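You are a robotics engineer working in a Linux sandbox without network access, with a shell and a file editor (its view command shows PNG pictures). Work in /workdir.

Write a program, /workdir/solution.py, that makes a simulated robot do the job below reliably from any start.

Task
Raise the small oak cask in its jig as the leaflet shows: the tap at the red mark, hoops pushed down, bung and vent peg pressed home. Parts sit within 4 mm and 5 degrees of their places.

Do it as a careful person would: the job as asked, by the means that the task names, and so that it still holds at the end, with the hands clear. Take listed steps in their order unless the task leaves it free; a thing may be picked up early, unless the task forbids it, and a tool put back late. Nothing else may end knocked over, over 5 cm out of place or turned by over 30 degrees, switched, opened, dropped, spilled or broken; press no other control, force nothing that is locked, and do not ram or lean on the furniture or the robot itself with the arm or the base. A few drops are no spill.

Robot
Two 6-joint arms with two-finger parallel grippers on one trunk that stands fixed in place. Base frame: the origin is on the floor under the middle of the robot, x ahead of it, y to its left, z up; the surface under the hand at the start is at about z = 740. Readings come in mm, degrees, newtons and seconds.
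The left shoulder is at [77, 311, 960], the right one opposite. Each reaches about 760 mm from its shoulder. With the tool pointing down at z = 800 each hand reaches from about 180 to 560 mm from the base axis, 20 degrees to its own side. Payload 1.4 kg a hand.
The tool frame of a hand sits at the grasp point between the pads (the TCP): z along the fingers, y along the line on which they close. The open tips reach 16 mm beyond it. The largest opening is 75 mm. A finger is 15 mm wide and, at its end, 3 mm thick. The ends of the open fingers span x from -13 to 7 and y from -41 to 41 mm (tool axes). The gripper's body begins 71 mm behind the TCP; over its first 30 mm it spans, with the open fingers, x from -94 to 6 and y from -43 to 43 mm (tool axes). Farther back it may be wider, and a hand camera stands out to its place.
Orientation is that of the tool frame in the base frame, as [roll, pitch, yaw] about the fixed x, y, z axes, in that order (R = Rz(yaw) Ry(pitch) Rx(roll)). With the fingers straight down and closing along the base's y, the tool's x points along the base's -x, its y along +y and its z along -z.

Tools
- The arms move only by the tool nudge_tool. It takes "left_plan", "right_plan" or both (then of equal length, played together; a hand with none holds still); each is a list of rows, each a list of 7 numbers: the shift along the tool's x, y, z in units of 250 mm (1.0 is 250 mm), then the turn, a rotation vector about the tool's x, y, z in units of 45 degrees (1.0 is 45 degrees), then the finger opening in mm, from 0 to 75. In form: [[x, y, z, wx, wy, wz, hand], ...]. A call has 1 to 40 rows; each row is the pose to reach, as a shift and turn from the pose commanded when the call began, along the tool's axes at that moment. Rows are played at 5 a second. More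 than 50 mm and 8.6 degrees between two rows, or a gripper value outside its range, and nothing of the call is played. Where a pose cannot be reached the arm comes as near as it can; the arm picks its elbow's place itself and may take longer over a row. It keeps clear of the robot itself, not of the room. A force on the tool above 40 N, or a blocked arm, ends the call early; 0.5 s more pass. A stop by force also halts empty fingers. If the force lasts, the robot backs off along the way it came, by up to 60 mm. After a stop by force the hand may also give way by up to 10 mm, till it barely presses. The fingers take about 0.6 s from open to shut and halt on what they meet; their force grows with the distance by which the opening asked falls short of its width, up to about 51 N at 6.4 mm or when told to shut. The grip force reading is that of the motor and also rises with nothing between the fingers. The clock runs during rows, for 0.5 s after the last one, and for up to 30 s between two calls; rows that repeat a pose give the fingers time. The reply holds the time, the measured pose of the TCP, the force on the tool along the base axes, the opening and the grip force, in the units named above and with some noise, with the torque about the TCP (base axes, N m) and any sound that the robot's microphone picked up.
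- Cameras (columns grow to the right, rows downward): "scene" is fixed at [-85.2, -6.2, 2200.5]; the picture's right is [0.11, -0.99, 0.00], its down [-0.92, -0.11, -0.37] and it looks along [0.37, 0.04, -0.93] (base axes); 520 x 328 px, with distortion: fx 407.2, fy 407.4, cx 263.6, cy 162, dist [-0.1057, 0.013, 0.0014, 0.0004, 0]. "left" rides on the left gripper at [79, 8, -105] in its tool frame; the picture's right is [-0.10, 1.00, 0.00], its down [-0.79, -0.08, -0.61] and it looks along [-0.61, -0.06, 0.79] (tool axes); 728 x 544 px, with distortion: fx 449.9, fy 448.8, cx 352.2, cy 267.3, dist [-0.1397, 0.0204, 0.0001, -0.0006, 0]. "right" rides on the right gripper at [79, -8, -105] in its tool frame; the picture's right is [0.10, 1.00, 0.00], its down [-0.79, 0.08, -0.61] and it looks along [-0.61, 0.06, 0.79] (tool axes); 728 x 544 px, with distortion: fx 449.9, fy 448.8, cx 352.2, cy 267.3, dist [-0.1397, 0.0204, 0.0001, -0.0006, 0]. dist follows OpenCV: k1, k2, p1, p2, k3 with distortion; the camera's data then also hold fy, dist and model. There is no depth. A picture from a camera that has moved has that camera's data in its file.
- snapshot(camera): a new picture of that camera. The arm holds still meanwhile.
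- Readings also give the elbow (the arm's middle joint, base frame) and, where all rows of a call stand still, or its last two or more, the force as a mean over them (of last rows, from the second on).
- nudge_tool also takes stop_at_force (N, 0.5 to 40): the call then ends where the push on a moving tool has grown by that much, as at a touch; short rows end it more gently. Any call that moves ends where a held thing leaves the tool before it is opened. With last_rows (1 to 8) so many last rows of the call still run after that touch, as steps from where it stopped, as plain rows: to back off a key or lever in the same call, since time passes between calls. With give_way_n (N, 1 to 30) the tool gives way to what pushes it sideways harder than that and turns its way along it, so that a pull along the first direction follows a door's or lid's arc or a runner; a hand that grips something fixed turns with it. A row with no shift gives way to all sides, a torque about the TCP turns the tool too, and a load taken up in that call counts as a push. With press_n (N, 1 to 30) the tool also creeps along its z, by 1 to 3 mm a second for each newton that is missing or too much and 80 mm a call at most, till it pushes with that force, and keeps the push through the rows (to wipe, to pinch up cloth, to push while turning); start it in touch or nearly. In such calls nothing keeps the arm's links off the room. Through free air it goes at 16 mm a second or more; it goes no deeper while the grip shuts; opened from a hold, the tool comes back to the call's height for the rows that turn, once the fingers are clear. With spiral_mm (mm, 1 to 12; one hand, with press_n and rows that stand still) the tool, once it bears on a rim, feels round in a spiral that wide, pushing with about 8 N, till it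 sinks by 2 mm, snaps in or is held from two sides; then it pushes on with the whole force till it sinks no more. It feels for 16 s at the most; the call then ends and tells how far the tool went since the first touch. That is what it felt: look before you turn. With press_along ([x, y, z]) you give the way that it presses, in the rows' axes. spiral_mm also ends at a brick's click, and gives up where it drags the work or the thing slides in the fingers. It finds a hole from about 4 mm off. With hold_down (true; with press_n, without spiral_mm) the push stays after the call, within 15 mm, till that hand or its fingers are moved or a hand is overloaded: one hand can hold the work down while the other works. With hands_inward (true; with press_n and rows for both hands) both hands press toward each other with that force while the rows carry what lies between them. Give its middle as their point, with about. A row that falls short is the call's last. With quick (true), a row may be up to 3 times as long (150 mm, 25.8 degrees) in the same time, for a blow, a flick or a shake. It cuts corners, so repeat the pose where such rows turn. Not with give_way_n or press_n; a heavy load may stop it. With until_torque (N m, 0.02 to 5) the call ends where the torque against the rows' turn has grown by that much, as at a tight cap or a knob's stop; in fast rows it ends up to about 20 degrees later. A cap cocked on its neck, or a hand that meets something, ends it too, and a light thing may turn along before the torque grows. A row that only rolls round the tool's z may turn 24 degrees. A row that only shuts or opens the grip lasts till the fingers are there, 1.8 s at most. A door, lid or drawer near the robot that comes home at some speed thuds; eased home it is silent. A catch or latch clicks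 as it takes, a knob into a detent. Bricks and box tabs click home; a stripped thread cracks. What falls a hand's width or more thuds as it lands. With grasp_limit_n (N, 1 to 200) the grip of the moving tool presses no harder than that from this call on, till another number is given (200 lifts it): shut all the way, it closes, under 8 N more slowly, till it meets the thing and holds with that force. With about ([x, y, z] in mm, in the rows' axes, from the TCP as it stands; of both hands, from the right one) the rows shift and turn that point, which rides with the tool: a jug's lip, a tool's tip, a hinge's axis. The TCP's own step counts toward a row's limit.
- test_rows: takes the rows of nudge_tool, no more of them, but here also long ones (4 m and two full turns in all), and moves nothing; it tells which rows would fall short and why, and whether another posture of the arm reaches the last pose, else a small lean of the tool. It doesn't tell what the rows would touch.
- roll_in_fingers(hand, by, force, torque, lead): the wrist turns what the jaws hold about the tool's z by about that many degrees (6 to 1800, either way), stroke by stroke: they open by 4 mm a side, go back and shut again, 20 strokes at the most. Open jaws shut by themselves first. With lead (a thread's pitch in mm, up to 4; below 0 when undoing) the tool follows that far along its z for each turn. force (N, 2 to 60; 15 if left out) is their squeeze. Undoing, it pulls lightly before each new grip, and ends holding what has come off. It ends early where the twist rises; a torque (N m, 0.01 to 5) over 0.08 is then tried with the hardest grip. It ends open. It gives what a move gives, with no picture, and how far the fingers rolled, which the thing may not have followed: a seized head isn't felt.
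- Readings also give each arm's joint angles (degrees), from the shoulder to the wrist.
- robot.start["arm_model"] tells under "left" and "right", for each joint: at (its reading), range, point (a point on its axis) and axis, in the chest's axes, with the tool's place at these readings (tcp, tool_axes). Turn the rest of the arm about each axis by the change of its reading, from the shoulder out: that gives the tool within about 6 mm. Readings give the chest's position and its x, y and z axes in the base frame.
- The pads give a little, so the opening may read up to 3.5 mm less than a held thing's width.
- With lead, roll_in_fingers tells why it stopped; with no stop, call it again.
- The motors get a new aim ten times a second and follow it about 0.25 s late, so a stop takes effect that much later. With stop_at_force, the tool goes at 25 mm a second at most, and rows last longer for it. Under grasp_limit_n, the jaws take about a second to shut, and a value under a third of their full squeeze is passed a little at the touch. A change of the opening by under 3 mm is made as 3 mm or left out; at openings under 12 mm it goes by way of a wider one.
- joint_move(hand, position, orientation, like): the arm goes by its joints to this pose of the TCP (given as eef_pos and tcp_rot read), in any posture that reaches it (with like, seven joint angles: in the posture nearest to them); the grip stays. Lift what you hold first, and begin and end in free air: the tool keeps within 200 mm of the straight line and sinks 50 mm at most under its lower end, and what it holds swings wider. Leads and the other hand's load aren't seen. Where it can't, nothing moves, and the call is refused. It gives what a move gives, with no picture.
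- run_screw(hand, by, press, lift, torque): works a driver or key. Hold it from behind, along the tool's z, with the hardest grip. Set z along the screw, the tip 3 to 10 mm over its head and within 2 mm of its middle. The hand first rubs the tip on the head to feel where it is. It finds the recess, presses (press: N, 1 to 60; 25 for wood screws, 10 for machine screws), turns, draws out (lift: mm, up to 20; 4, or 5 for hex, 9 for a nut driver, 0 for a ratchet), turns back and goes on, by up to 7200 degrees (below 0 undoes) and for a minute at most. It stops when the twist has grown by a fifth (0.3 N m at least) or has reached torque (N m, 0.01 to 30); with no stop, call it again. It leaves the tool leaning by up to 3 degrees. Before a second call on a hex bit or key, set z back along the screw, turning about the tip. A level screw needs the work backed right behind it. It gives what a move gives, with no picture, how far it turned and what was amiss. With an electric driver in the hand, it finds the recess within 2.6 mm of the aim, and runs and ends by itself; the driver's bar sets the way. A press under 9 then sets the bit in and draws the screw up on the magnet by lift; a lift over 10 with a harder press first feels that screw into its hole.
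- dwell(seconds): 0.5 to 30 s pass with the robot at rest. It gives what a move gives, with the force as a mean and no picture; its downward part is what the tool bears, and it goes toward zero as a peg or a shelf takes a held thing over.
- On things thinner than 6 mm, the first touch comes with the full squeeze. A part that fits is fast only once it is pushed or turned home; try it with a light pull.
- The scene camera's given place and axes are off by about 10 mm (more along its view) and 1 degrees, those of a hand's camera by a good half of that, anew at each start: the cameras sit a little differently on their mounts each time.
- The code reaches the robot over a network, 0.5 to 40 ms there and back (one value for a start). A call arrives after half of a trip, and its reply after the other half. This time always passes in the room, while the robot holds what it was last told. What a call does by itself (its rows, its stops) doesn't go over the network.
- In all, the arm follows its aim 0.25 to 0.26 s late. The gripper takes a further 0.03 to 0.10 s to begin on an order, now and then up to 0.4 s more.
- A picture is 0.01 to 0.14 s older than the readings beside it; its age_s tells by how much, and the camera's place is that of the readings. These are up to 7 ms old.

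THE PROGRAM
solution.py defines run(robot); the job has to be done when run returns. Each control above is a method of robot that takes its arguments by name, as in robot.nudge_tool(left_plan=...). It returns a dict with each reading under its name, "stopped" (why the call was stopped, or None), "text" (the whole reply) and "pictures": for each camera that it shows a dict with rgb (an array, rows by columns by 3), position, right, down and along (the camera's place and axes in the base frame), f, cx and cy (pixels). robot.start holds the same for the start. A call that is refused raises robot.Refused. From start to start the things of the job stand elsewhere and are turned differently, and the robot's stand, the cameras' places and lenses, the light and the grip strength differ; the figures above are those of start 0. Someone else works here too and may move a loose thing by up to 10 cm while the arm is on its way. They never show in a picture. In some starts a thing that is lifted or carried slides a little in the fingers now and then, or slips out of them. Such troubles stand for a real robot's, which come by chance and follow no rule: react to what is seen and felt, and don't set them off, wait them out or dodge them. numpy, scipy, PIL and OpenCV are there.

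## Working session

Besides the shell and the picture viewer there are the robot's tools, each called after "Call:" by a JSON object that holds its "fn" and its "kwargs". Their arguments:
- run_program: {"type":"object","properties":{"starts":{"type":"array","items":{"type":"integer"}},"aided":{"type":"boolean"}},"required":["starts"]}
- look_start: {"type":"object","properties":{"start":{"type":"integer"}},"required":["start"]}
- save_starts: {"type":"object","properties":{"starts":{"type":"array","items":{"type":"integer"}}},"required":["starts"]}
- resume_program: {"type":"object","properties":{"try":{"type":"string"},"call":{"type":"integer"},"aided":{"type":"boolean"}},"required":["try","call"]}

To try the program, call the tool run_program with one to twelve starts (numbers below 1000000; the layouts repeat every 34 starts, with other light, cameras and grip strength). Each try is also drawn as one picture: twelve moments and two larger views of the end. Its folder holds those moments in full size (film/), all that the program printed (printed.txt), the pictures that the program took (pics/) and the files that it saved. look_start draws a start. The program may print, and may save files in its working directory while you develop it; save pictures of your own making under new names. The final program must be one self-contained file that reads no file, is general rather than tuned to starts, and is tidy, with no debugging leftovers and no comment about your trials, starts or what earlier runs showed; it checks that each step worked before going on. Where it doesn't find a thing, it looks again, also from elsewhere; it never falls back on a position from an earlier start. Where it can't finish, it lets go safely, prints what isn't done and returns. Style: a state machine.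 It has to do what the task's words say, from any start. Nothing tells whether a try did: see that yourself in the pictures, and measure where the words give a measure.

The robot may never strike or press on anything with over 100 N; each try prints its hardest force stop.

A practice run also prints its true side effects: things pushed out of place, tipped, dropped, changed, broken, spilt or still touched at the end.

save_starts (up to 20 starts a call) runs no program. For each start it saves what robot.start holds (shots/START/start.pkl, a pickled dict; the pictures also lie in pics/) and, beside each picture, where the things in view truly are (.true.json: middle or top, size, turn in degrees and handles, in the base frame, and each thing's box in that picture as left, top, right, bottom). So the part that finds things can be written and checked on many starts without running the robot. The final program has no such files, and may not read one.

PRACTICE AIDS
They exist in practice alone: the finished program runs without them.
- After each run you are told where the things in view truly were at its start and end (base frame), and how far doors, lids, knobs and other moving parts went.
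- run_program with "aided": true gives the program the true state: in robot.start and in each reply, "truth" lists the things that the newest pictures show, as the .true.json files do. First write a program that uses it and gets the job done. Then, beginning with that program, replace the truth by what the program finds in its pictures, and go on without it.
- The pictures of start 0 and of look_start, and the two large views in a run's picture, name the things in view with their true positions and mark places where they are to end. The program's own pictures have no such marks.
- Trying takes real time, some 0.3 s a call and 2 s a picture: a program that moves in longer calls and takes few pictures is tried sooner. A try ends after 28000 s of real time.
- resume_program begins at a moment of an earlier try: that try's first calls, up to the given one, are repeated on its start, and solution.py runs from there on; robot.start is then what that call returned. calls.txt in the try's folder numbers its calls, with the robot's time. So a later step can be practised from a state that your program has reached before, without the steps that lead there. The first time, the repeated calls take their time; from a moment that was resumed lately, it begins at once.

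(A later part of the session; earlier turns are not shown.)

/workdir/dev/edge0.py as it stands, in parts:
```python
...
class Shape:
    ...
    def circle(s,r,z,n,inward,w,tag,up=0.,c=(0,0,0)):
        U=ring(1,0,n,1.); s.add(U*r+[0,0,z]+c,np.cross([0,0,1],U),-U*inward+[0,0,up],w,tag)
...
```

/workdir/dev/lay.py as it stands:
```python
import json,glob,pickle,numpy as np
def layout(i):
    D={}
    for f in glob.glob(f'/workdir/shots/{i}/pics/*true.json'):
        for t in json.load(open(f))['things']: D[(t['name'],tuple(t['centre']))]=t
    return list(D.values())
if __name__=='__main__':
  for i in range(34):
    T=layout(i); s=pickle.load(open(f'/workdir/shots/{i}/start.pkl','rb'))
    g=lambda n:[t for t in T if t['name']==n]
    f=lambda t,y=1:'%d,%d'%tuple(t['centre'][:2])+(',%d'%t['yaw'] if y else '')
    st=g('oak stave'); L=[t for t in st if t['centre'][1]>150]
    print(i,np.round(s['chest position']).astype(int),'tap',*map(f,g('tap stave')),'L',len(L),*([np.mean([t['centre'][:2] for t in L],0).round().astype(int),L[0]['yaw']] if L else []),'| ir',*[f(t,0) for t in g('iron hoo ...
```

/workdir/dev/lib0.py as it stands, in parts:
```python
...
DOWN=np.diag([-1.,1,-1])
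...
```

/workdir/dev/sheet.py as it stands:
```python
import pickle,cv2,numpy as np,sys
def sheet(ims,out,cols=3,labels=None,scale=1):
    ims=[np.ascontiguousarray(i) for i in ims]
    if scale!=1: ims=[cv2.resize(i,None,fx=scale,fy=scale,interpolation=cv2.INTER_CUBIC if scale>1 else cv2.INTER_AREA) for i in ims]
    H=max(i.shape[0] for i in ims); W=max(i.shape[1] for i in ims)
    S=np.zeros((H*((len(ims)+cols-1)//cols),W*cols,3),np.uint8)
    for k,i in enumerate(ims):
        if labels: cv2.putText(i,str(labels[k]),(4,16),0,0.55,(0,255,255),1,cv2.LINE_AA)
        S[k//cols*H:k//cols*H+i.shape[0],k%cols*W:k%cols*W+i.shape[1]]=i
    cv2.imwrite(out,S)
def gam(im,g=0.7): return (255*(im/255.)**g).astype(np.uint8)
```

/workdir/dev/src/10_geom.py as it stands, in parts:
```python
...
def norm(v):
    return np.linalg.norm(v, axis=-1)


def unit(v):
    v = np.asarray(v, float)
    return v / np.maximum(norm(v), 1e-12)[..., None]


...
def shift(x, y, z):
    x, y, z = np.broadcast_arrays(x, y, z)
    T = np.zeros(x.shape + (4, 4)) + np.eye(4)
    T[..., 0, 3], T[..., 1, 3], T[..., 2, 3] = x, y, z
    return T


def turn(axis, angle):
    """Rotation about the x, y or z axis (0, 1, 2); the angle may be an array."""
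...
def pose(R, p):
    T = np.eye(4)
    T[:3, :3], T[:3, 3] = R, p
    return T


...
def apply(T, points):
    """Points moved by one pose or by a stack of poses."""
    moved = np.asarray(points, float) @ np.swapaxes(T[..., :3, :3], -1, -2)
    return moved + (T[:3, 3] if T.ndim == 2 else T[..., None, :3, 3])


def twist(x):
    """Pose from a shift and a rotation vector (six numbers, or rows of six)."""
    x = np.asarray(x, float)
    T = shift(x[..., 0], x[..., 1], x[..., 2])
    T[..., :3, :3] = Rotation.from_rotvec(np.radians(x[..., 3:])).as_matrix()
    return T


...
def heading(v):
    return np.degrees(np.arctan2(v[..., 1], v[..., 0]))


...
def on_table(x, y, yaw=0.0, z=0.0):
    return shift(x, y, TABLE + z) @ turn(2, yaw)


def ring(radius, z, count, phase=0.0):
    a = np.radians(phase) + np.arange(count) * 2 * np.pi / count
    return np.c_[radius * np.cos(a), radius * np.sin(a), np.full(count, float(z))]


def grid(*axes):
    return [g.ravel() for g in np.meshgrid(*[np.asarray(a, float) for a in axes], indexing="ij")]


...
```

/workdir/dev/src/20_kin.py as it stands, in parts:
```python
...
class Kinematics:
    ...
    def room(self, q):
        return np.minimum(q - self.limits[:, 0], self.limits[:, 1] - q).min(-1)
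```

```bash
cd /workdir/dev; cat > src/30_shape.py <<'E'


# ---------------------------------------------------------------- shapes

MATERIALS = {
    "table": (95, 68, 52), "jig": (68, 92, 82), "mark": (185, 49, 40), "lid": (180, 130, 80),
    "pine": (160, 125, 90), "oak": (140, 95, 52), "brass": (92, 64, 22), "iron": (70, 60, 56),
    "copper": (84, 40, 17), "rubber": (165, 58, 30), "hand": (52, 46, 44), "unknown": (95, 68, 52),
}
KIND = {name: k for k, name in enumerate(MATERIALS)}
COLOURS = np.log(np.array(list(MATERIALS.values())) + 8.0)


class Shape:
    """A rigid thing made of convex blocks and of tubes along z. It serves sight and collision alike."""

    def __init__(self, spacing=7.0):
        self.spacing = spacing
        self.planes, self.kinds, self.tubes = np.zeros((0, 16, 4)), [], []
        self.edges = np.zeros((0, 4, 3))
        self.corners = np.zeros((0, 3))

    def _cover(self, points):
        self.corners = np.r_[self.corners, points]
        low, high = self.corners.min(0), self.corners.max(0)
        self.middle, self.half = (low + high) / 2, (high - low) / 2

    def line(self, a, b, left=UP, right=-UP):
        """An edge from a to b between faces with the given normals."""
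        count = int(norm(b - a) / self.spacing + 0.7)
        points = a + (b - a) * (np.arange(count)[:, None] + 0.5) / max(count, 1)
        rows = np.stack(np.broadcast_arrays(points, unit(b - a), left, right), 1)
        self.edges = np.r_[self.edges, rows]

    def block(self, corners, material, edges=True):
        corners = np.asarray(corners, float)
        hull = ConvexHull(corners)
        faces = hull.equations
        same = np.abs(faces[:, None] - faces).max(-1) < 1e-4
        first = np.unique(same.argmax(1))
        self.planes = np.r_[self.planes, faces[np.resize(first, 16)][None]]
        self.kinds.append(KIND[material])
        self._cover(corners)
        for i, k in itertools.product(range(len(faces) if edges else 0), range(3)):
            j = hull.neighbors[i, k]
            if i < j and not same[i, j]:
                self.line(*corners[np.delete(hull.simplices[i], k)], faces[i, :3], faces[j, :3])
        return self

    def prism(self, outline, z0, z1, material, edges=True):
        return self.block([(p[0], p[1], z) for p in outline for z in (z0, z1)], material, edges)

    def box(self, x0, x1, y0, y1, z0, z1, material, edges=True):
        return self.prism([(x0, y0), (x1, y0), (x1, y1), (x0, y1)], z0, z1, material, edges)

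    def tube(self, inner, outer, z0, z1, material):
        self.tubes.append((inner, outer, z0, z1, KIND[material]))
        for (radius, side), (z, lid) in itertools.product(((outer, 1), (inner, -1)), ((z1, 1), (z0, -1))):
            if radius:
                out = ring(1, 0, max(12, int(2 * np.pi * radius / self.spacing)), 1.0)
                rows = np.broadcast_arrays(out * radius + UP * z, np.cross(UP, out), out * side, UP * lid)
                self.edges = np.r_[self.edges, np.stack(rows, 1)]
        self._cover(np.r_[ring(outer, z0, 24), ring(outer, z1, 24)])
        return self

    def outline(self, eye):
        """Points and directions of the edges that can show from the eye."""
        point, along, left, right = self.edges.transpose(1, 0, 2)
        a, b = [((eye - point) * face).sum(1) > 0 for face in (left, right)]
        keep = (a != b) | (a & ((left * right).sum(1) < 0.8))
        points, directions = [point[keep]], [along[keep]]
        for _, outer, z0, z1, _ in self.tubes:
            if norm(eye[:2]) > 1.5 * outer:
                half = np.arccos(outer / norm(eye[:2]))
                count = int((z1 - z0) / self.spacing + 0.7)
                a, z = grid(np.radians(heading(eye)) + [-half, half], z0 + (z1 - z0) * (np.arange(count) + 0.5) / max(count, 1))
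                points.append(np.c_[outer * np.cos(a), outer * np.sin(a), z])
                directions.append(np.tile(UP, (len(z), 1)))
        return np.concatenate(points), np.concatenate(directions)

    def cast(self, eye, rays):
        """Depth, material and surface normal where rays from the eye first meet the shape."""
        depth, kind, normal = np.full(len(rays), np.inf), np.zeros(len(rays), int), np.zeros((len(rays), 3))
        rays = np.where(np.abs(rays) < 1e-9, 1e-9, rays)
        ends = (self.middle - eye + np.multiply.outer([-1, 1], self.half)[:, None]) / rays
        near = np.flatnonzero(np.maximum(ends.min(0).max(1), 0) < ends.max(0).min(1))
        rays = rays[near]

        def note(t, material, facing):
            closer = (t > 0) & (t < depth[near])
            at = near[closer]
            depth[at], kind[at], normal[at] = t[closer], material, facing[closer]

        for planes, material in zip(self.planes, self.kinds) if len(near) else ():
            rate = rays @ planes[:, :3].T
            t = -(planes[:, :3] @ eye + planes[:, 3]) / np.where(np.abs(rate) < 1e-12, 1e-12, rate)
            entry = np.where(rate < 0, t, -np.inf)
            first = entry.max(1)
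            note(np.where(first < np.where(rate < 0, np.inf, t).min(1), first, -1), material, planes[entry.argmax(1), :3])
        for inner, outer, z0, z1, material in self.tubes if len(near) else ():
            flat = (rays[:, :2] ** 2).sum(1)
            mid = -(rays[:, :2] @ eye[:2]) / flat
            miss = ((eye[:2] + rays[:, :2] * mid[:, None]) ** 2).sum(1)
            wide, narrow = [np.sqrt(np.maximum(r * r - miss, 0) / flat) for r in (outer, inner)]
            lids = np.sort((np.array([z0, z1]) - eye[2]) / rays[:, 2:], axis=1)
            for a, b, side in ((mid - wide, mid - narrow, 1), (mid + narrow, mid + wide, -1)):
                t = np.maximum(a, lids[:, 0])
                wall = side * unit((eye + rays * t[:, None]) * [1, 1, 0])
                facing = np.where((t > a)[:, None], -np.sign(rays[:, 2:]) * UP, wall)
                note(np.where(t < np.minimum(b, lids[:, 1]), t, -1), material, facing)
        return depth, kind, normal

    def distance(self, points, radii):
        """Gap between spheres and the shape; never overestimated."""
        beyond = np.abs(points - self.middle) - self.half
        gap = norm(np.maximum(beyond, 0)) - radii
        near = np.flatnonzero(gap < 25)
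        if len(near):
            p = points[near]
            parts = [np.full(len(p), np.inf)]
            if len(self.planes):
                parts.append((np.tensordot(p, self.planes[..., :3], (1, 2)) + self.planes[..., 3]).max(2).min(1))
            for inner, outer, z0, z1, _ in self.tubes:
                r = norm(p[:, :2])
                side = np.maximum(r - outer, inner - r if inner else -outer)
                height = np.maximum(p[:, 2] - z1, z0 - p[:, 2])
                parts.append(np.hypot(np.maximum(side, 0), np.maximum(height, 0)) + np.minimum(np.maximum(side, height), 0))
            exact = np.min(parts, 0) - radii[near]
            gap[near] = np.where(beyond[near].max(1) > 0, np.maximum(exact, gap[near]), exact)
        return gap


class Body:
    """A shape at a pose in the room."""

    def __init__(self, name, shape, at):
        self.name, self.shape, self.pose = name, shape, at
E
cat > src/40_sight.py <<'E'


# ---------------------------------------------------------------- sight

class View:
    """One picture, and the pose of the camera that took it."""

    def __init__(self, picture, at, hand=None):
        self.rgb = picture["rgb"]
        self.pose, self.hand = at, hand
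        self.linear = cv2.GaussianBlur(((self.rgb / 255.0) ** 2.2).astype(np.float32), (0, 0), 0.7)
        self.log = np.log(255 * self.linear ** (1 / 2.2) + 8)
        self.focal = np.array([picture["f"], picture.get("fy", picture["f"])], np.float32)
        self.centre = np.array([picture["cx"], picture["cy"]], np.float32)
        self.lens = [float(k) for k in picture.get("dist", [0] * 5)]
        self.size = np.array([self.rgb.shape[1], self.rgb.shape[0] * (0.79 if hand else 1)])
        self._slopes = {}

    def pixels(self, points):
        """Where points given in the camera's frame appear."""
        depth = np.maximum(points[..., 2], 1.0)
        x, y = points[..., 0] / depth, points[..., 1] / depth
        r = np.minimum(x * x + y * y, 2.0)
        k1, k2, p1, p2, k3 = self.lens
        gain = 1 + r * (k1 + r * (k2 + r * k3))
        bent = [x * gain + 2 * p1 * x * y + p2 * (r + 2 * x * x), y * gain + p1 * (r + 2 * y * y) + 2 * p2 * x * y]
        return np.stack(bent, -1) * self.focal + self.centre

    def project(self, points):
        return self.pixels(apply(inv(self.pose), points))

    def inside(self, pixels, border=5):
        return ((pixels > border) & (pixels < self.size - border)).all(-1)

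    def slopes(self, blur):
        """Steps of log colour to the right and downward, at a scale of so many pixels."""
        if blur not in self._slopes:
            soft = cv2.GaussianBlur(self.log, (0, 0), blur)
            self._slopes[blur] = [cv2.Sobel(soft, -1, dx, 1 - dx, ksize=1, scale=1.25 * np.hypot(blur, 1.5)) for dx in (1, 0)]
        return self._slopes[blur]


def sample(image, pixels):
    pixels = np.ascontiguousarray(pixels, np.float32)
    return cv2.remap(image, pixels, None, cv2.INTER_LINEAR, borderMode=cv2.BORDER_REPLICATE)


def cast(scene, eye, rays):
    """Depth, material and normal of what each ray meets first, the table included."""
    depth = np.where(rays[:, 2] < -1e-3, (TABLE - eye[2]) / np.minimum(rays[:, 2], -1e-3), 1e4)
    kind, normal = np.full(len(rays), KIND["table"]), np.tile(UP, (len(rays), 1))
    for body in scene:
        R = body.pose[:3, :3]
        t, material, facing = body.shape.cast(apply(inv(body.pose), eye), rays @ R)
        closer = t < depth
        depth[closer], kind[closer], normal[closer] = t[closer], material[closer], facing[closer] @ R.T
    return depth, kind, normal


def expect(view, body, scene, most=420):
    """The edges of a body that should show in a view, each with the colour step to look for."""
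    to_camera = inv(view.pose) @ body.pose
    points, along = body.shape.outline(inv(to_camera)[:3, 3])
    seen, along = apply(to_camera, points), along @ to_camera[:3, :3].T
    across = np.cross(unit(seen), along)
    keep = np.flatnonzero((seen[:, 2] > 40) & view.inside(view.pixels(seen)) & (norm(across) > 0.25))
    keep = keep[np.linspace(0, len(keep) - 1, min(len(keep), 2 * most)).astype(int)]
    points, seen, along, across = points[keep], seen[keep], along[keep], unit(across[keep])
    reach = norm(seen)
    probes = unit(seen) + np.multiply.outer(np.array([0.4, -0.4, 2.2, -2.2]) / view.focal[0], across)
    depth, kind, normal = cast(scene, view.pose[:3, 3], unit(probes).reshape(-1, 3) @ view.pose[:3, :3].T)
    depth, kind, normal = depth.reshape(4, -1), kind.reshape(4, -1), normal.reshape(4, -1, 3)
    shown = np.abs(np.minimum(depth[0], depth[1]) - reach) < 2.5
    differs = (kind[0] != kind[1]) | (np.abs(depth[0] - depth[1]) > 4) | ((normal[0] * normal[1]).sum(1) < 0.8)
    clean = (kind[:2] == kind[2:]).all(0) & (kind != KIND["unknown"]).all(0) & (depth.min(0) > reach - 12)
    colour = COLOURS[kind] + 0.3 * normal[..., 2:]
    step = (colour[0] + colour[2] - colour[1] - colour[3]) / 2
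    light = step.mean(1, keepdims=True)
    probe = unit((step - light) / 0.08 ** 2 + light / 0.33 ** 2)
    signed = (kind[0] != kind[1]) | (np.abs(light[:, 0]) > 0.17)
    probe[~signed] = unit([1, 1, 1])
    pixels = view.pixels(seen)
    tangent = unit(view.pixels(seen + along) - pixels)
    normal = np.c_[-tangent[:, 1], tangent[:, 0]]
    normal *= np.sign(((view.pixels(seen + across) - pixels) * normal).sum(1))[:, None]
    keep = np.flatnonzero(shown & differs & clean)
    keep = keep[np.linspace(0, len(keep) - 1, min(len(keep), most)).astype(int)]
    return SimpleNamespace(
        view=view, body=body, points=points[keep], pixels=pixels[keep], normal=normal[keep], probe=probe[keep],
        size=np.clip((step * probe).sum(1), 0.25, 0.6)[keep], signed=signed[keep], firm=(kind[0] != kind[1])[keep])


def measure(edges, reach):
    """Adds to expected edges the four likeliest offsets (pixels along their normals) and their strengths."""
    count = len(edges.points)
    steps = np.arange(-reach - 1, reach + 2)
    tangent = edges.normal[:, ::-1] * [-1, 1]
    at = (edges.pixels[:, None, None] + edges.normal[:, None, None] * steps[:, None, None]
          + tangent[:, None, None] * np.linspace(-2.4, 2.4, 5)[:, None]).reshape(count, -1, 2)
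    log, linear = [sample(image, at).reshape(count, -1, 5, 3).mean(2) for image in (edges.view.log, edges.view.linear)]
    response = ((log[:, 2:] - log[:, :-2]) * edges.probe[:, None]).sum(2) / (0.3 * edges.size[:, None])
    response = np.where(edges.signed[:, None], response, np.abs(response))
    peak = np.where((response == ndimage.maximum_filter1d(response, 3, axis=1)) & (response > 0.3), response, 0)
    peak[:, [0, -1]] = 0
    rows, best = np.arange(count)[:, None], np.argsort(-peak, axis=1)[:, :4]
    edges.strength = np.minimum(peak[rows, best], 1) ** 1.5 * np.where(edges.firm, 1, 0.6)[:, None]
    best = np.clip(best, 2, 2 * reach - 2)
    change = (linear[:, 2:] - linear[:, :-2]) / (linear.mean(1, keepdims=True) + 1e-3)
    curve = np.stack([(change[rows, best + k] * change[rows, best]).sum(2) for k in range(-2, 3)], -1)
    top = curve[..., 1:4].argmax(-1) + 1
    a, b, c = [np.take_along_axis(curve, (top + k)[..., None], -1)[..., 0] for k in (-1, 0, 1)]
    edges.offset = best + top - 2 - reach + np.clip(0.5 * (c - a) / np.maximum(2 * b - a - c, 1e-9), -0.7, 0.7)
    return edges


class Loose:
    """Lets the pose of a body or a view vary: by so many mm and degrees (one sigma) in a pivot frame."""

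    def __init__(self, thing, sigma, pivot=np.eye(4)):
        self.thing, self.sigma = thing, np.asarray(sigma, float)
        self.before, self.after = thing.pose @ pivot, inv(pivot)
        self.state, self.covariance = np.zeros(6), np.eye(6)

    def poses(self, states):
        return self.before @ twist(states * self.sigma) @ self.after

    def set(self, state):
        self.state = state
        self.thing.pose = self.poses(state)

    def moves(self, edges):
        return self.thing is edges.view or self.thing is edges.body

    def pixels(self, edges, states):
        at = self.poses(states)
        to_camera = inv(at) @ edges.body.pose if self.thing is edges.view else inv(edges.view.pose) @ at
        return edges.view.pixels(apply(to_camera, edges.points))


def thin(edges, count):
    """The firmest edges, at most so many."""
    order = np.flatnonzero(edges.firm if edges.firm.sum() > 25 else np.ones_like(edges.firm))
    order = order[np.linspace(0, len(order) - 1, min(len(order), count)).astype(int)]
    return SimpleNamespace(**{k: v[order] if isinstance(v, np.ndarray) else v for k, v in vars(edges).items()})


def agreement(edges, pixels, blur):
    """How well the picture shows the expected steps at each set of pixels, summed over the edges."""
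    right, down = [sample(slope, pixels) for slope in edges.view.slopes(blur)]
    response = ((right * edges.normal[:, :1] + down * edges.normal[:, 1:]) * edges.probe).sum(-1) / edges.size
    response = np.where(edges.signed, response, 0.5 * np.abs(response))
    return (np.clip(response, -0.2, 0.8) * edges.view.inside(pixels, 2)).sum(-1)


def search(loose, expected):
    """Coarse step: draws poses from the prior and closes in on those that suit the pictures best."""
    expected = [thin(e, max(30, 130 // len(expected))) for e in expected]
    rng = np.random.default_rng(0)
    states = np.r_[[loose.state], rng.normal(size=(2500, 6)) * 1.2]
    for blur, spread in ((5.0, 0.3), (3.0, 0.15), (2.0, 0.07), (1.5, 0.0)):
        score = sum(agreement(e, loose.pixels(e, states), blur) for e in expected) - 0.25 * (states ** 2).sum(1)
        best = states[np.argsort(-score)[:30]]
        states = np.r_[best, best[(rng.random(1200) ** 2 * 30).astype(int)] + spread * rng.normal(size=(1200, 6))]
    loose.set(best[0])


def shares(residual, strength, scale):
    weight = strength * np.exp(-0.5 * (residual / scale) ** 2)
    return weight / (weight.sum(1, keepdims=True) + 0.12)


def fit(views, bodies, scene, loose, coarse=()):
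    """Moves the loose things until the edges of the bodies lie on the edges in the pictures.

    scene(view) lists all that the view may show. Returns for each body the share of its edges that were
    found and their number.
    """
    def expected(wanted=lambda view, body: True):
        pairs = [(view, body) for view in views for body in bodies if wanted(view, body)]
        return [e for e in (expect(view, body, scene(view)) for view, body in pairs) if len(e.points) > 3]

    unsure = [item.thing for item in coarse]
    for item in coarse:
        unsure.remove(item.thing)
        edges = expected(lambda view, body: body is item.thing or (view is item.thing and body not in unsure))
        if edges:
            search(item, edges)
    nudges = np.r_[np.zeros((1, 6)), 1e-3 * np.eye(6)]
    size = 6 * len(loose)
    for reach, scales in ((11, (5, 4, 3, 2.5)), (6, (2, 1.5, 1.2, 1.2, 1.2))):
        marks = [measure(e, reach) for e in expected()]
        for scale in scales:
            A, b = np.eye(size), -np.concatenate([np.zeros(0)] + [item.state for item in loose])
            for e in marks:
                J = np.zeros((len(e.points), size))
                for k, item in enumerate(loose):
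                    if item.moves(e):
                        moved = item.pixels(e, item.state + nudges)
                        J[:, 6 * k:6 * k + 6] = 1e3 * ((moved[1:] - moved[0]) * e.normal).sum(-1).T
                now = ((e.view.project(apply(e.body.pose, e.points)) - e.pixels) * e.normal).sum(1)
                residual = e.offset - now[:, None]
                e.found = shares(residual, e.strength, scale)
                weight = e.found / (0.8 * scale ** 2)
                A += (J.T * weight.sum(1)) @ J
                b += J.T @ (weight * residual).sum(1)
            covariance = np.linalg.inv(A)
            for k, item in enumerate(loose):
                part = slice(6 * k, 6 * k + 6)
                item.set(item.state + (1.3 if scale > 1.2 else 1) * covariance[part] @ b)
                item.covariance = covariance[part, part] * np.outer(item.sigma, item.sigma)
    result = {}
    for body in bodies:
        found = np.concatenate([np.zeros(0)] + [e.found.sum(1)[e.firm] for e in marks if e.body is body])
        result[body] = SimpleNamespace(share=found.sum() / (0.88 * len(found) + 2), count=len(found))
    return result
E
python - <<'E'
import sys; sys.path.insert(0,'/workdir/dev')
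from lay import *
print({t['name']:(t['size'],t['foot_top_z']) for t in layout(0)})
E
```

```text
{'tap stave': ([43.0, 44.0, 150.0], [745.0, 896.0]), 'oak stave': ([43.0, 17.0, 150.0], [746.0, 896.0]), 'iron hoop': ([130.0, 130.0, 20.0], [740.0, 760.0]), 'copper hoop': ([140.0, 140.0, 16.0], [740.0, 756.0]), 'cask bottom': ([110.0, 105.0, 22.0], [740.0, 762.0]), 'cask head': ([111.0, 111.0, 21.0], [740.0, 761.0]), 'rubber bung': ([30.0, 29.0, 28.0], [747.0, 775.0])}
```

```bash
cd /workdir/dev; cat > core.py <<'E'
"""dev: load the source parts into this namespace"""
import glob as _g, os as _o, pickle, sys, time
for _f in sorted(_g.glob('/workdir/dev/src/*.py')):
    if not _o.path.basename(_f).startswith('99'): exec(compile(open(_f).read(),_f,'exec'))
np.set_printoptions(precision=2,suppress=True,linewidth=220)
sys.path.insert(0,'/workdir/dev')
from sheet import sheet, gam
def overlay(view,bodies,scene,scale=1,crop=None,g=0.7,meas=True):
    im=gam(view.rgb[:,:,::-1],g); im=cv2.resize(im,None,fx=scale,fy=scale,interpolation=cv2.INTER_CUBIC); P=[]
    for b in bodies:
        e=expect(view,b,scene)
        if len(e.points)<2: continue
        measure(e,5); w=shares(e.offset,e.strength,1.2).sum(1); P.append(e.pixels)
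        for p,ww,f in zip(e.pixels,w,e.firm):
            c=((0,255,0) if f else (255,200,0)) if ww>0.5 else ((255,0,255) if f else (0,0,255))
            cv2.circle(im,tuple((((p+0.5)*scale-0.5)*16).round().astype(int)),int(12*max(1,scale/2)),c,-1,cv2.LINE_AA,4)
    if crop and P:
        c=(np.concatenate(P).min(0)+np.concatenate(P).max(0))/2*scale
        x0=int(np.clip(c[0]-crop[0]/2,0,max(0,im.shape[1]-crop[0]))); y0=int(np.clip(c[1]-crop[1]/2,0,max(0,im.shape[0]-crop[1])))
        im=im[y0:y0+crop[1],x0:x0+crop[0]]
    return im
E
cat > dims.py <<'E'
from core import *
G=dict(jx0=-95.,jx1=90.,jy=90.,jz=14.,ri=68.,ro=75.,rz=22.,dr=55.4,dz=28.,mx0=-93.8,mx1=-76.,my=12.8,mz=15.,
       hr=65.,hi=63.,hh=20.,cr=69.8,ci=67.8,ch=16.,br=55.2,bz=8.4,bl=40.,bw=8.4,bh=22.,er=55.6,ez=8.4,eb=18.6,eh=21.,ei=10.,
       kl=135.6,kx0=-27.,kx1=37.3,kz=26.3,tl=50.3,tw=22.3,tz=19.2,ur=15.,uh=35.,uz=21.,ui=4.,uo=-27.5,po=27.5,pr=6.,ph=42.,pz=22.,
       sa=17.7,R0=62.3,R1=62.3,R1b=63.5,R2=67.,R3=69.3,R4=69.3,R4b=67.5,R5=67.,R6=64.5,R6b=62.3,R7=62.3,R8=60.8,
       a0=53.,a1=53.,a2=57.,a3=59.5,a4=59.5,a5=57.,a6=54.,a7=53.,ar=56.5,z1=21.,z2=42.,z3=62.,z4=90.,z5=107.,z6=130.,z7=140.,z8=148.,z9=150.,tapz=42.)
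def section(r,a,z,half,n=6):
    t=np.radians(np.linspace(-half,half,n+1)); w=a*np.tan(t[-1])
    return np.r_[np.c_[r*np.cos(t),r*np.sin(t),np.full(n+1,z)],[[a,-w,z],[a,w,z]]]
def stave(g,tap=False):
    s=Shape(6.); h=g['sa']
    for (r0,a0,z0),(r1,a1,z1) in [(('R0','a0',0),('R1','a1','z1')),(('R1b','a1','z1'),('R2','a2','z2')),(('R2','a2','z2'),('R3','a3','z3')),(('R3','a3','z3'),('R4','a4','z4')),
        (('R4b','a4','z4'),('R5','a5','z5')),(('R5','a5','z5'),('R6','a6','z6')),(('R6b','a6','z6'),('R7','a7','z7'))]:
        s.block(np.r_[section(g[r0],g[a0],g.get(z0,0.),h),section(g[r1],g[a1],g[z1],h)],'oak')
    t=np.radians(np.linspace(-h,h,5))
    for k in range(4):
        s.block([(r*np.cos(a),r*np.sin(a),z) for a in t[k:k+2] for r,z in ((g['R7'],g['z7']),(g['R7'],g['z8']),(g['R8'],g['z9']),(g['ar'],g['z9']),(g['ar'],g['z7']))],'oak')
    if tap: s.box(64,96,-14,14,g['tapz']-14,g['tapz']+16,'unknown',False)
    return s
def jig(g):
    s=Shape(); s.box(g['jx0'],g['jx1'],-g['jy'],g['jy'],0,g['jz'],'jig').tube(g['ri'],g['ro'],g['jz']-1,g['rz'],'jig').prism(ring(g['dr'],0,10,18),g['jz']-1,g['dz'],'jig')
    return s.prism([[g['mx0'],-g['my']],[g['mx0'],g['my']],[g['mx1'],0]],g['mz']-.3,g['mz'],'mark')
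def hoop(g): return Shape().tube(g['hi'],g['hr'],0,g['hh'],'iron')
def copper(g): return Shape().tube(g['ci'],g['cr'],0,g['ch'],'copper')
def bottom(g): return Shape().prism(ring(g['br'],0,10),0,g['bz'],'lid').box(-g['bl'],g['bl'],-g['bw'],g['bw'],1,g['bh'],'lid')
def head(g): return Shape(6).tube(g['ei'],g['er'],0,g['ez'],'lid').tube(g['ei'],g['eb'],1,g['eh'],'lid')
def rack(g): return Shape().box(-g['kl'],g['kl'],g['kx0'],g['kx1'],0,g['kz'],'pine')
def tray(g): return Shape(5).box(-g['tl'],g['tl'],-g['tw'],g['tw'],0,g['tz'],'pine')
def bung(g): return Shape(3).tube(g['ui'],g['ur'],g['uz']-7,g['uh']-7,'rubber')
def peg(g): return Shape(2.5).tube(0,g['pr'],g['pz']-7,g['ph']-7,'pine')
from scipy.spatial import cKDTree
def ba(views,bodies,builders,loose,G,free,rounds,extra=lambda v:[],use=lambda v,b:True,prior=3.,tie=None,quiet=False):
    """bodies: list of Body with .kind; builders: kind->f(G)"""
    G0=dict(G); nud=np.r_[np.zeros((1,6)),1e-3*np.eye(6)]; nf=len(free)
    for reach,scale in rounds:
        S={k:f(G) for k,f in builders.items()}; D={}
        for b in bodies: b.shape=S[b.kind]
        for j,p in enumerate(free):
            g=dict(G); g[p]+=0.003
            for k,f in builders.items():
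                if any(p.startswith(x) for x in PRE[k]): D[j,k]=f(g)
        N=nf+6*len(loose); A=np.eye(N); r=-np.concatenate([[(G[p]-G0[p])/prior for p in free]]+[l.state for l in loose]); stat={}
        for v in views:
            scene=[b for b in bodies if getattr(b,'only',None) is None or v in b.only]+extra(v)
            for b in bodies:
                if b not in scene or not use(v,b): continue
                e=expect(v,b,scene)
                if len(e.points)<5: continue
                measure(e,reach); cols=[];J=[]; eye=(inv(b.pose)@v.pose)[:3,3]
                for j in range(nf):
                    if (j,b.kind) in D:
                        P=D[j,b.kind].outline(eye)[0]; d,i=cKDTree(P).query(e.points); P=np.where(d[:,None]<0.02,P[i],e.points)
                        cols.append(j); J.append(((v.project(apply(b.pose,P))-e.pixels)*e.normal).sum(1)/0.003*prior)
                for k,l in enumerate(loose):
                    if l.moves(e):
                        m=l.pixels(e,l.state+nud); cols+=range(nf+6*k,nf+6*k+6); J+=list(1e3*((m[1:]-m[0])*e.normal).sum(-1))
                w=shares(e.offset,e.strength,scale); stat.setdefault(b.kind,[]).append(np.c_[w.sum(1),(w*e.offset**2).sum(1),e.firm])
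                if not J: continue
                J=np.array(J).T; w=w/(0.8*scale**2); A[np.ix_(cols,cols)]+=(J.T*w.sum(1))@J; r[cols]+=J.T@(w*e.offset).sum(1)
        C=np.linalg.inv(A); d=C@r*(1.4 if scale>1.3 else 1.1)
        for j,p in enumerate(free): G[p]+=d[j]*prior
        for k,l in enumerate(loose): l.set(l.state+d[nf+6*k:][:6])
    print(' '.join(f'{p}={G[p]:.2f}({np.sqrt(C[j,j])*prior:.2f})' for j,p in enumerate(free)))
    for k,s in stat.items():
        s=np.concatenate(s); f=s[:,2]>0; print(k,len(s),f.sum(),'w firm %.2f soft %.2f rms %.2f'%(s[f,0].mean(),s[~f,0].mean() if (~f).any() else 0,np.sqrt(s[:,1].sum()/s[:,0].sum())))
    for b in bodies: b.shape=builders[b.kind](G)
PRE=dict(jig=('j','r','d','m'),hoop=('h',),copper=('c',),bottom=('b',),head=('e',),rack=('k',),tray=('t',),bung=('u',),peg=('p',),stave=('s','R','a','z'),tap=('s','R','a','z'))
BUILD=dict(jig=jig,hoop=hoop,copper=copper,bottom=bottom,head=head,rack=rack,tray=tray,bung=bung,peg=peg,stave=stave,tap=lambda g:stave(g,True))
E
cat > src/35_parts.py <<'E'


FINGER_FRONT = np.array([[6.3, 1.6, 15.8], [6.4, 4.06, 5.0], [6.7, 7.0, -12.9], [6.0, 18.3, -37.5], [8.0, 23.7, -57.0]])
FINGER_BACK = np.array([[-3.9, -0.3, 15.8], [-14.15, -0.3, 5.0], [-30.0, 0.6, -12.9], [-46.5, 0.8, -37.5], [-80.0, 0.6, -57.0]])
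CAMERA_AT = {"left": np.array([79.2, 7.8, -105.0]), "right": np.array([79.2, -7.8, -105.0])}


def hand_shape(width, material="hand"):
    """The gripper in its tool frame at an opening; only the finger edges that are known well are marked."""
    shape = Shape(3.0)
    for side in (1, -1):
        front, back = [(line + [0, width / 2, 0]) * [1, side, 1] for line in (FINGER_FRONT, FINGER_BACK)]
        inner, outer = front.copy(), back.copy()
        inner[:, 1] = side * width / 2
        outer[:, 1] += side * np.array([1.9, 3.5, 4.5, 8.0, 20.0])
        for k in range(4):
            shape.block(np.concatenate([line[k:k + 2] for line in (front, back, inner, outer)]), material, False)
            shape.line(front[k], front[k + 1])
            if k < 3 and width > 45:
                shape.line(back[k], back[k + 1])
        shape.line(front[0], inner[0] - [0, side * 0.2, 0])
    shape.box(-96, 8, -45, 45, -86, -57, "unknown", False)
    return shape.box(-80, -10, -35, 35, -240, -86, "unknown", False)
E
cat > ba3.py <<'E'
from dims import *
L=pickle.load(open('/workdir/runs/006_start0/log.pkl','rb'))[:55]
TC,C,XO,_=pickle.load(open('/workdir/dev/tc2.pkl','rb'))
def mount(h):
    sg=1 if h=='left' else -1
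    M=np.c_[[-0.0975*sg,0.9952,0],[-0.7873,-0.0771*sg,-0.6122],[-0.6093,-0.0597*sg,0.7907]]
    return pose(Rotation.from_matrix(M).as_matrix(),[79.2,7.8*sg,-105])
V=[View(r['pic'],T,r['cam']) for r,T in zip(L,TC)]
HS=hand_shape(75); M={}
for h,i in (('left',15),('right',41)):
    v=View(L[i]['pic'],on_table(0,0,0,300)@DOWN@mount(h),h); b=Body('hand',HS,on_table(0,0,0,300)@DOWN); l=Loose(v,[3.3,3.3,6.5,.35,.35,.35])
    t=time.time(); r=fit([v],[b],lambda v:[b],[l],[l]); M[h]=inv(b.pose)@v.pose; print(h,r[b],l.state*l.sigma,np.sqrt(np.diag(l.covariance)),time.time()-t)
extra=lambda v:[Body('hand',HS,v.pose@inv(M[v.hand]))]
B=[];loose=[]
def add(kind,T,sig,piv=np.eye(4)):
    b=Body(kind,BUILD[kind](G),T); b.kind=kind; B.append(b); b.l=Loose(b,sig,piv); loose.append(b.l); return b
for n,k in (('jig','jig'),('hoop1','hoop'),('hoop2','hoop'),('copper','copper'),('bottom','bottom'),('head','head'),('rackL','rack'),('rackR','rack'),('tray','tray')):
    add(k,on_table(*XO[n]),[.5,.5,0,0,0,.5])
for n in ('rackL','rackR'):
    for k in range(-2,3): add('tap' if (n,k)==('rackR',-2) else 'stave',on_table(*XO[n])@shift(52*k,1,6)@turn(2,-90)@shift(-61,0,0),[1.5,1.5,.1,.7,1.5,1.5],shift(60,0,30))
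add('bung',on_table(*XO['tray'])@shift(-27.5,0,7),[2,2,0,1,1,0]); add('peg',on_table(*XO['tray'])@shift(27.5,0,7),[3,3,0,2,2,0])
loose+=[Loose(v,[1.5,1.5,1.5,.3,.3,.3]) for v in V]
if __name__=='__main__':
    free=[p for p in G if p not in ('hh','ch','bh','eh','uo','po','tapz','z9','uh','kx0','z1','z2','z3','z5','R0','R1','a0','a1')]
    t=time.time(); ba(V,B,BUILD,loose,G,free,[(10,4),(10,3),(8,2.5),(8,2),(6,1.5),(6,1.2),(6,1.2)],extra,prior=2.); print(time.time()-t)
    for b in B[9:]: print(b.name,b.l.state*b.l.sigma)
    pickle.dump((G,[b.pose for b in B],[v.pose for v in V],M),open('/workdir/dev/tc3.pkl','wb'))
    idx=[24,25,26,49,51,52]
    sheet([overlay(V[i],B,B+extra(V[i]),2)[:760,400:1200] for i in idx],'/workdir/pics/a.png',3,idx)
E
python ba3.py
```

```text
left namespace(share=np.float64(0.46989422894730953), count=90) [-3.69 -1.94  4.81  0.13 -0.06  0.03] [0.81 0.61 0.57 0.24 0.31 0.22] 0.12362933158874512
right namespace(share=np.float64(0.9412108470147791), count=90) [ 2.38  0.17 -2.67 -0.34 -0.01  0.01] [0.72 0.29 0.27 0.15 0.25 0.14] 0.08381438255310059
jx0=-95.06(0.06) jx1=90.08(0.06) jy=90.09(0.05) jz=13.82(0.05) ri=68.20(0.04) ro=75.29(0.04) rz=21.71(0.04) dr=55.44(0.03) dz=27.88(0.06) mx0=-93.63(0.10) mx1=-76.65(0.18) my=12.15(0.16) mz=14.96(0.15) hr=64.52(0.04) hi=62.66(0.04) cr=68.85(0.09) ci=68.01(0.09) br=55.09(0.04) bz=8.50(0.05) bl=39.93(0.07) bw=7.88(0.04) er=55.79(0.04) ez=7.90(0.06) eb=18.86(0.05) ei=10.53(0.06) kl=135.47(0.13) kx1=37.13(0.08) kz=26.19(0.07) tl=49.83(0.12) tw=21.91(0.06) tz=19.49(0.09) ur=14.41(0.05) uz=20.03(0.14) ui=4.19(0.06) pr=6.09(0.05) ph=43.82(0.15) pz=19.80(0.21) sa=17.88(0.05) R1b=65.81(0.13) R2=68.52(0.16) R3=70.58(0.15) R4=69.88(0.16) R4b=69.45(0.17) R5=67.41(0.18) R6=63.70(0.20) R6b=62.18(0.21) R7=61.42(0.21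) R8=60.44(0.22) a2=54.35(0.16) a3=58.01(0.19) a4=55.03(0.23) a5=53.17(0.18) a6=52.14(0.23) a7=52.01(0.22) ar=56.79(0.21) z4=90.94(0.17) z6=133.76(0.11) z7=142.39(0.26) z8=144.75(0.89)
copper 1716 1679 w firm 0.87 soft 0.81 rms 0.70
tray 567 397 w firm 0.87 soft 0.80 rms 0.44
bung 388 244 w firm 0.84 soft 0.81 rms 0.73
peg 233 66 w firm 0.79 soft 0.71 rms 1.02
jig 8422 2693 w firm 0.87 soft 0.78 rms 0.51
hoop 3165 2785 w firm 0.81 soft 0.82 rms 0.70
bottom 2229 1057 w firm 0.85 soft 0.79 rms 0.72
head 2047 1150 w firm 0.68 soft 0.78 rms 0.98
rack 1680 1062 w firm 0.88 soft 0.78 rms 0.42
stave 3901 1826 w firm 0.83 soft 0.66 rms 0.92
tap 638 289 w firm 0.80 soft 0.62 rms 1.05
28.05150842666626
stave [-0.82 -0.36 -0.02  0.16  1.7  -0.14]
stave [-1.04 -0.12  0.01  0.15  1.87  0.22]
stave [-1.58 -0.12 -0.03 -0.03  0.84 -0.63]
stave [-1.06  0.04  0.03 -0.16  1.82 -0.31]
stave [-1.06  0.23 -0.06 -0.34  1.81  0.22]
tap [-1.09 -0.65 -0.03 -0.17  2.1  -0.4 ]
stave [-1.1  -0.13  0.04  0.04  1.86  0.05]
stave [-1.01 -0.05  0.03 -0.13  1.83  0.2 ]
stave [-1.06 -0.02 -0.01 -0.    2.06 -0.61]
stave [-1.24 -0.13 -0.01 -0.49  1.71  0.04]
bung [2.03 0.18 0.   0.57 0.83 0.  ]
peg [-3.69  0.23  0.    0.82  1.9   0.  ]
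```

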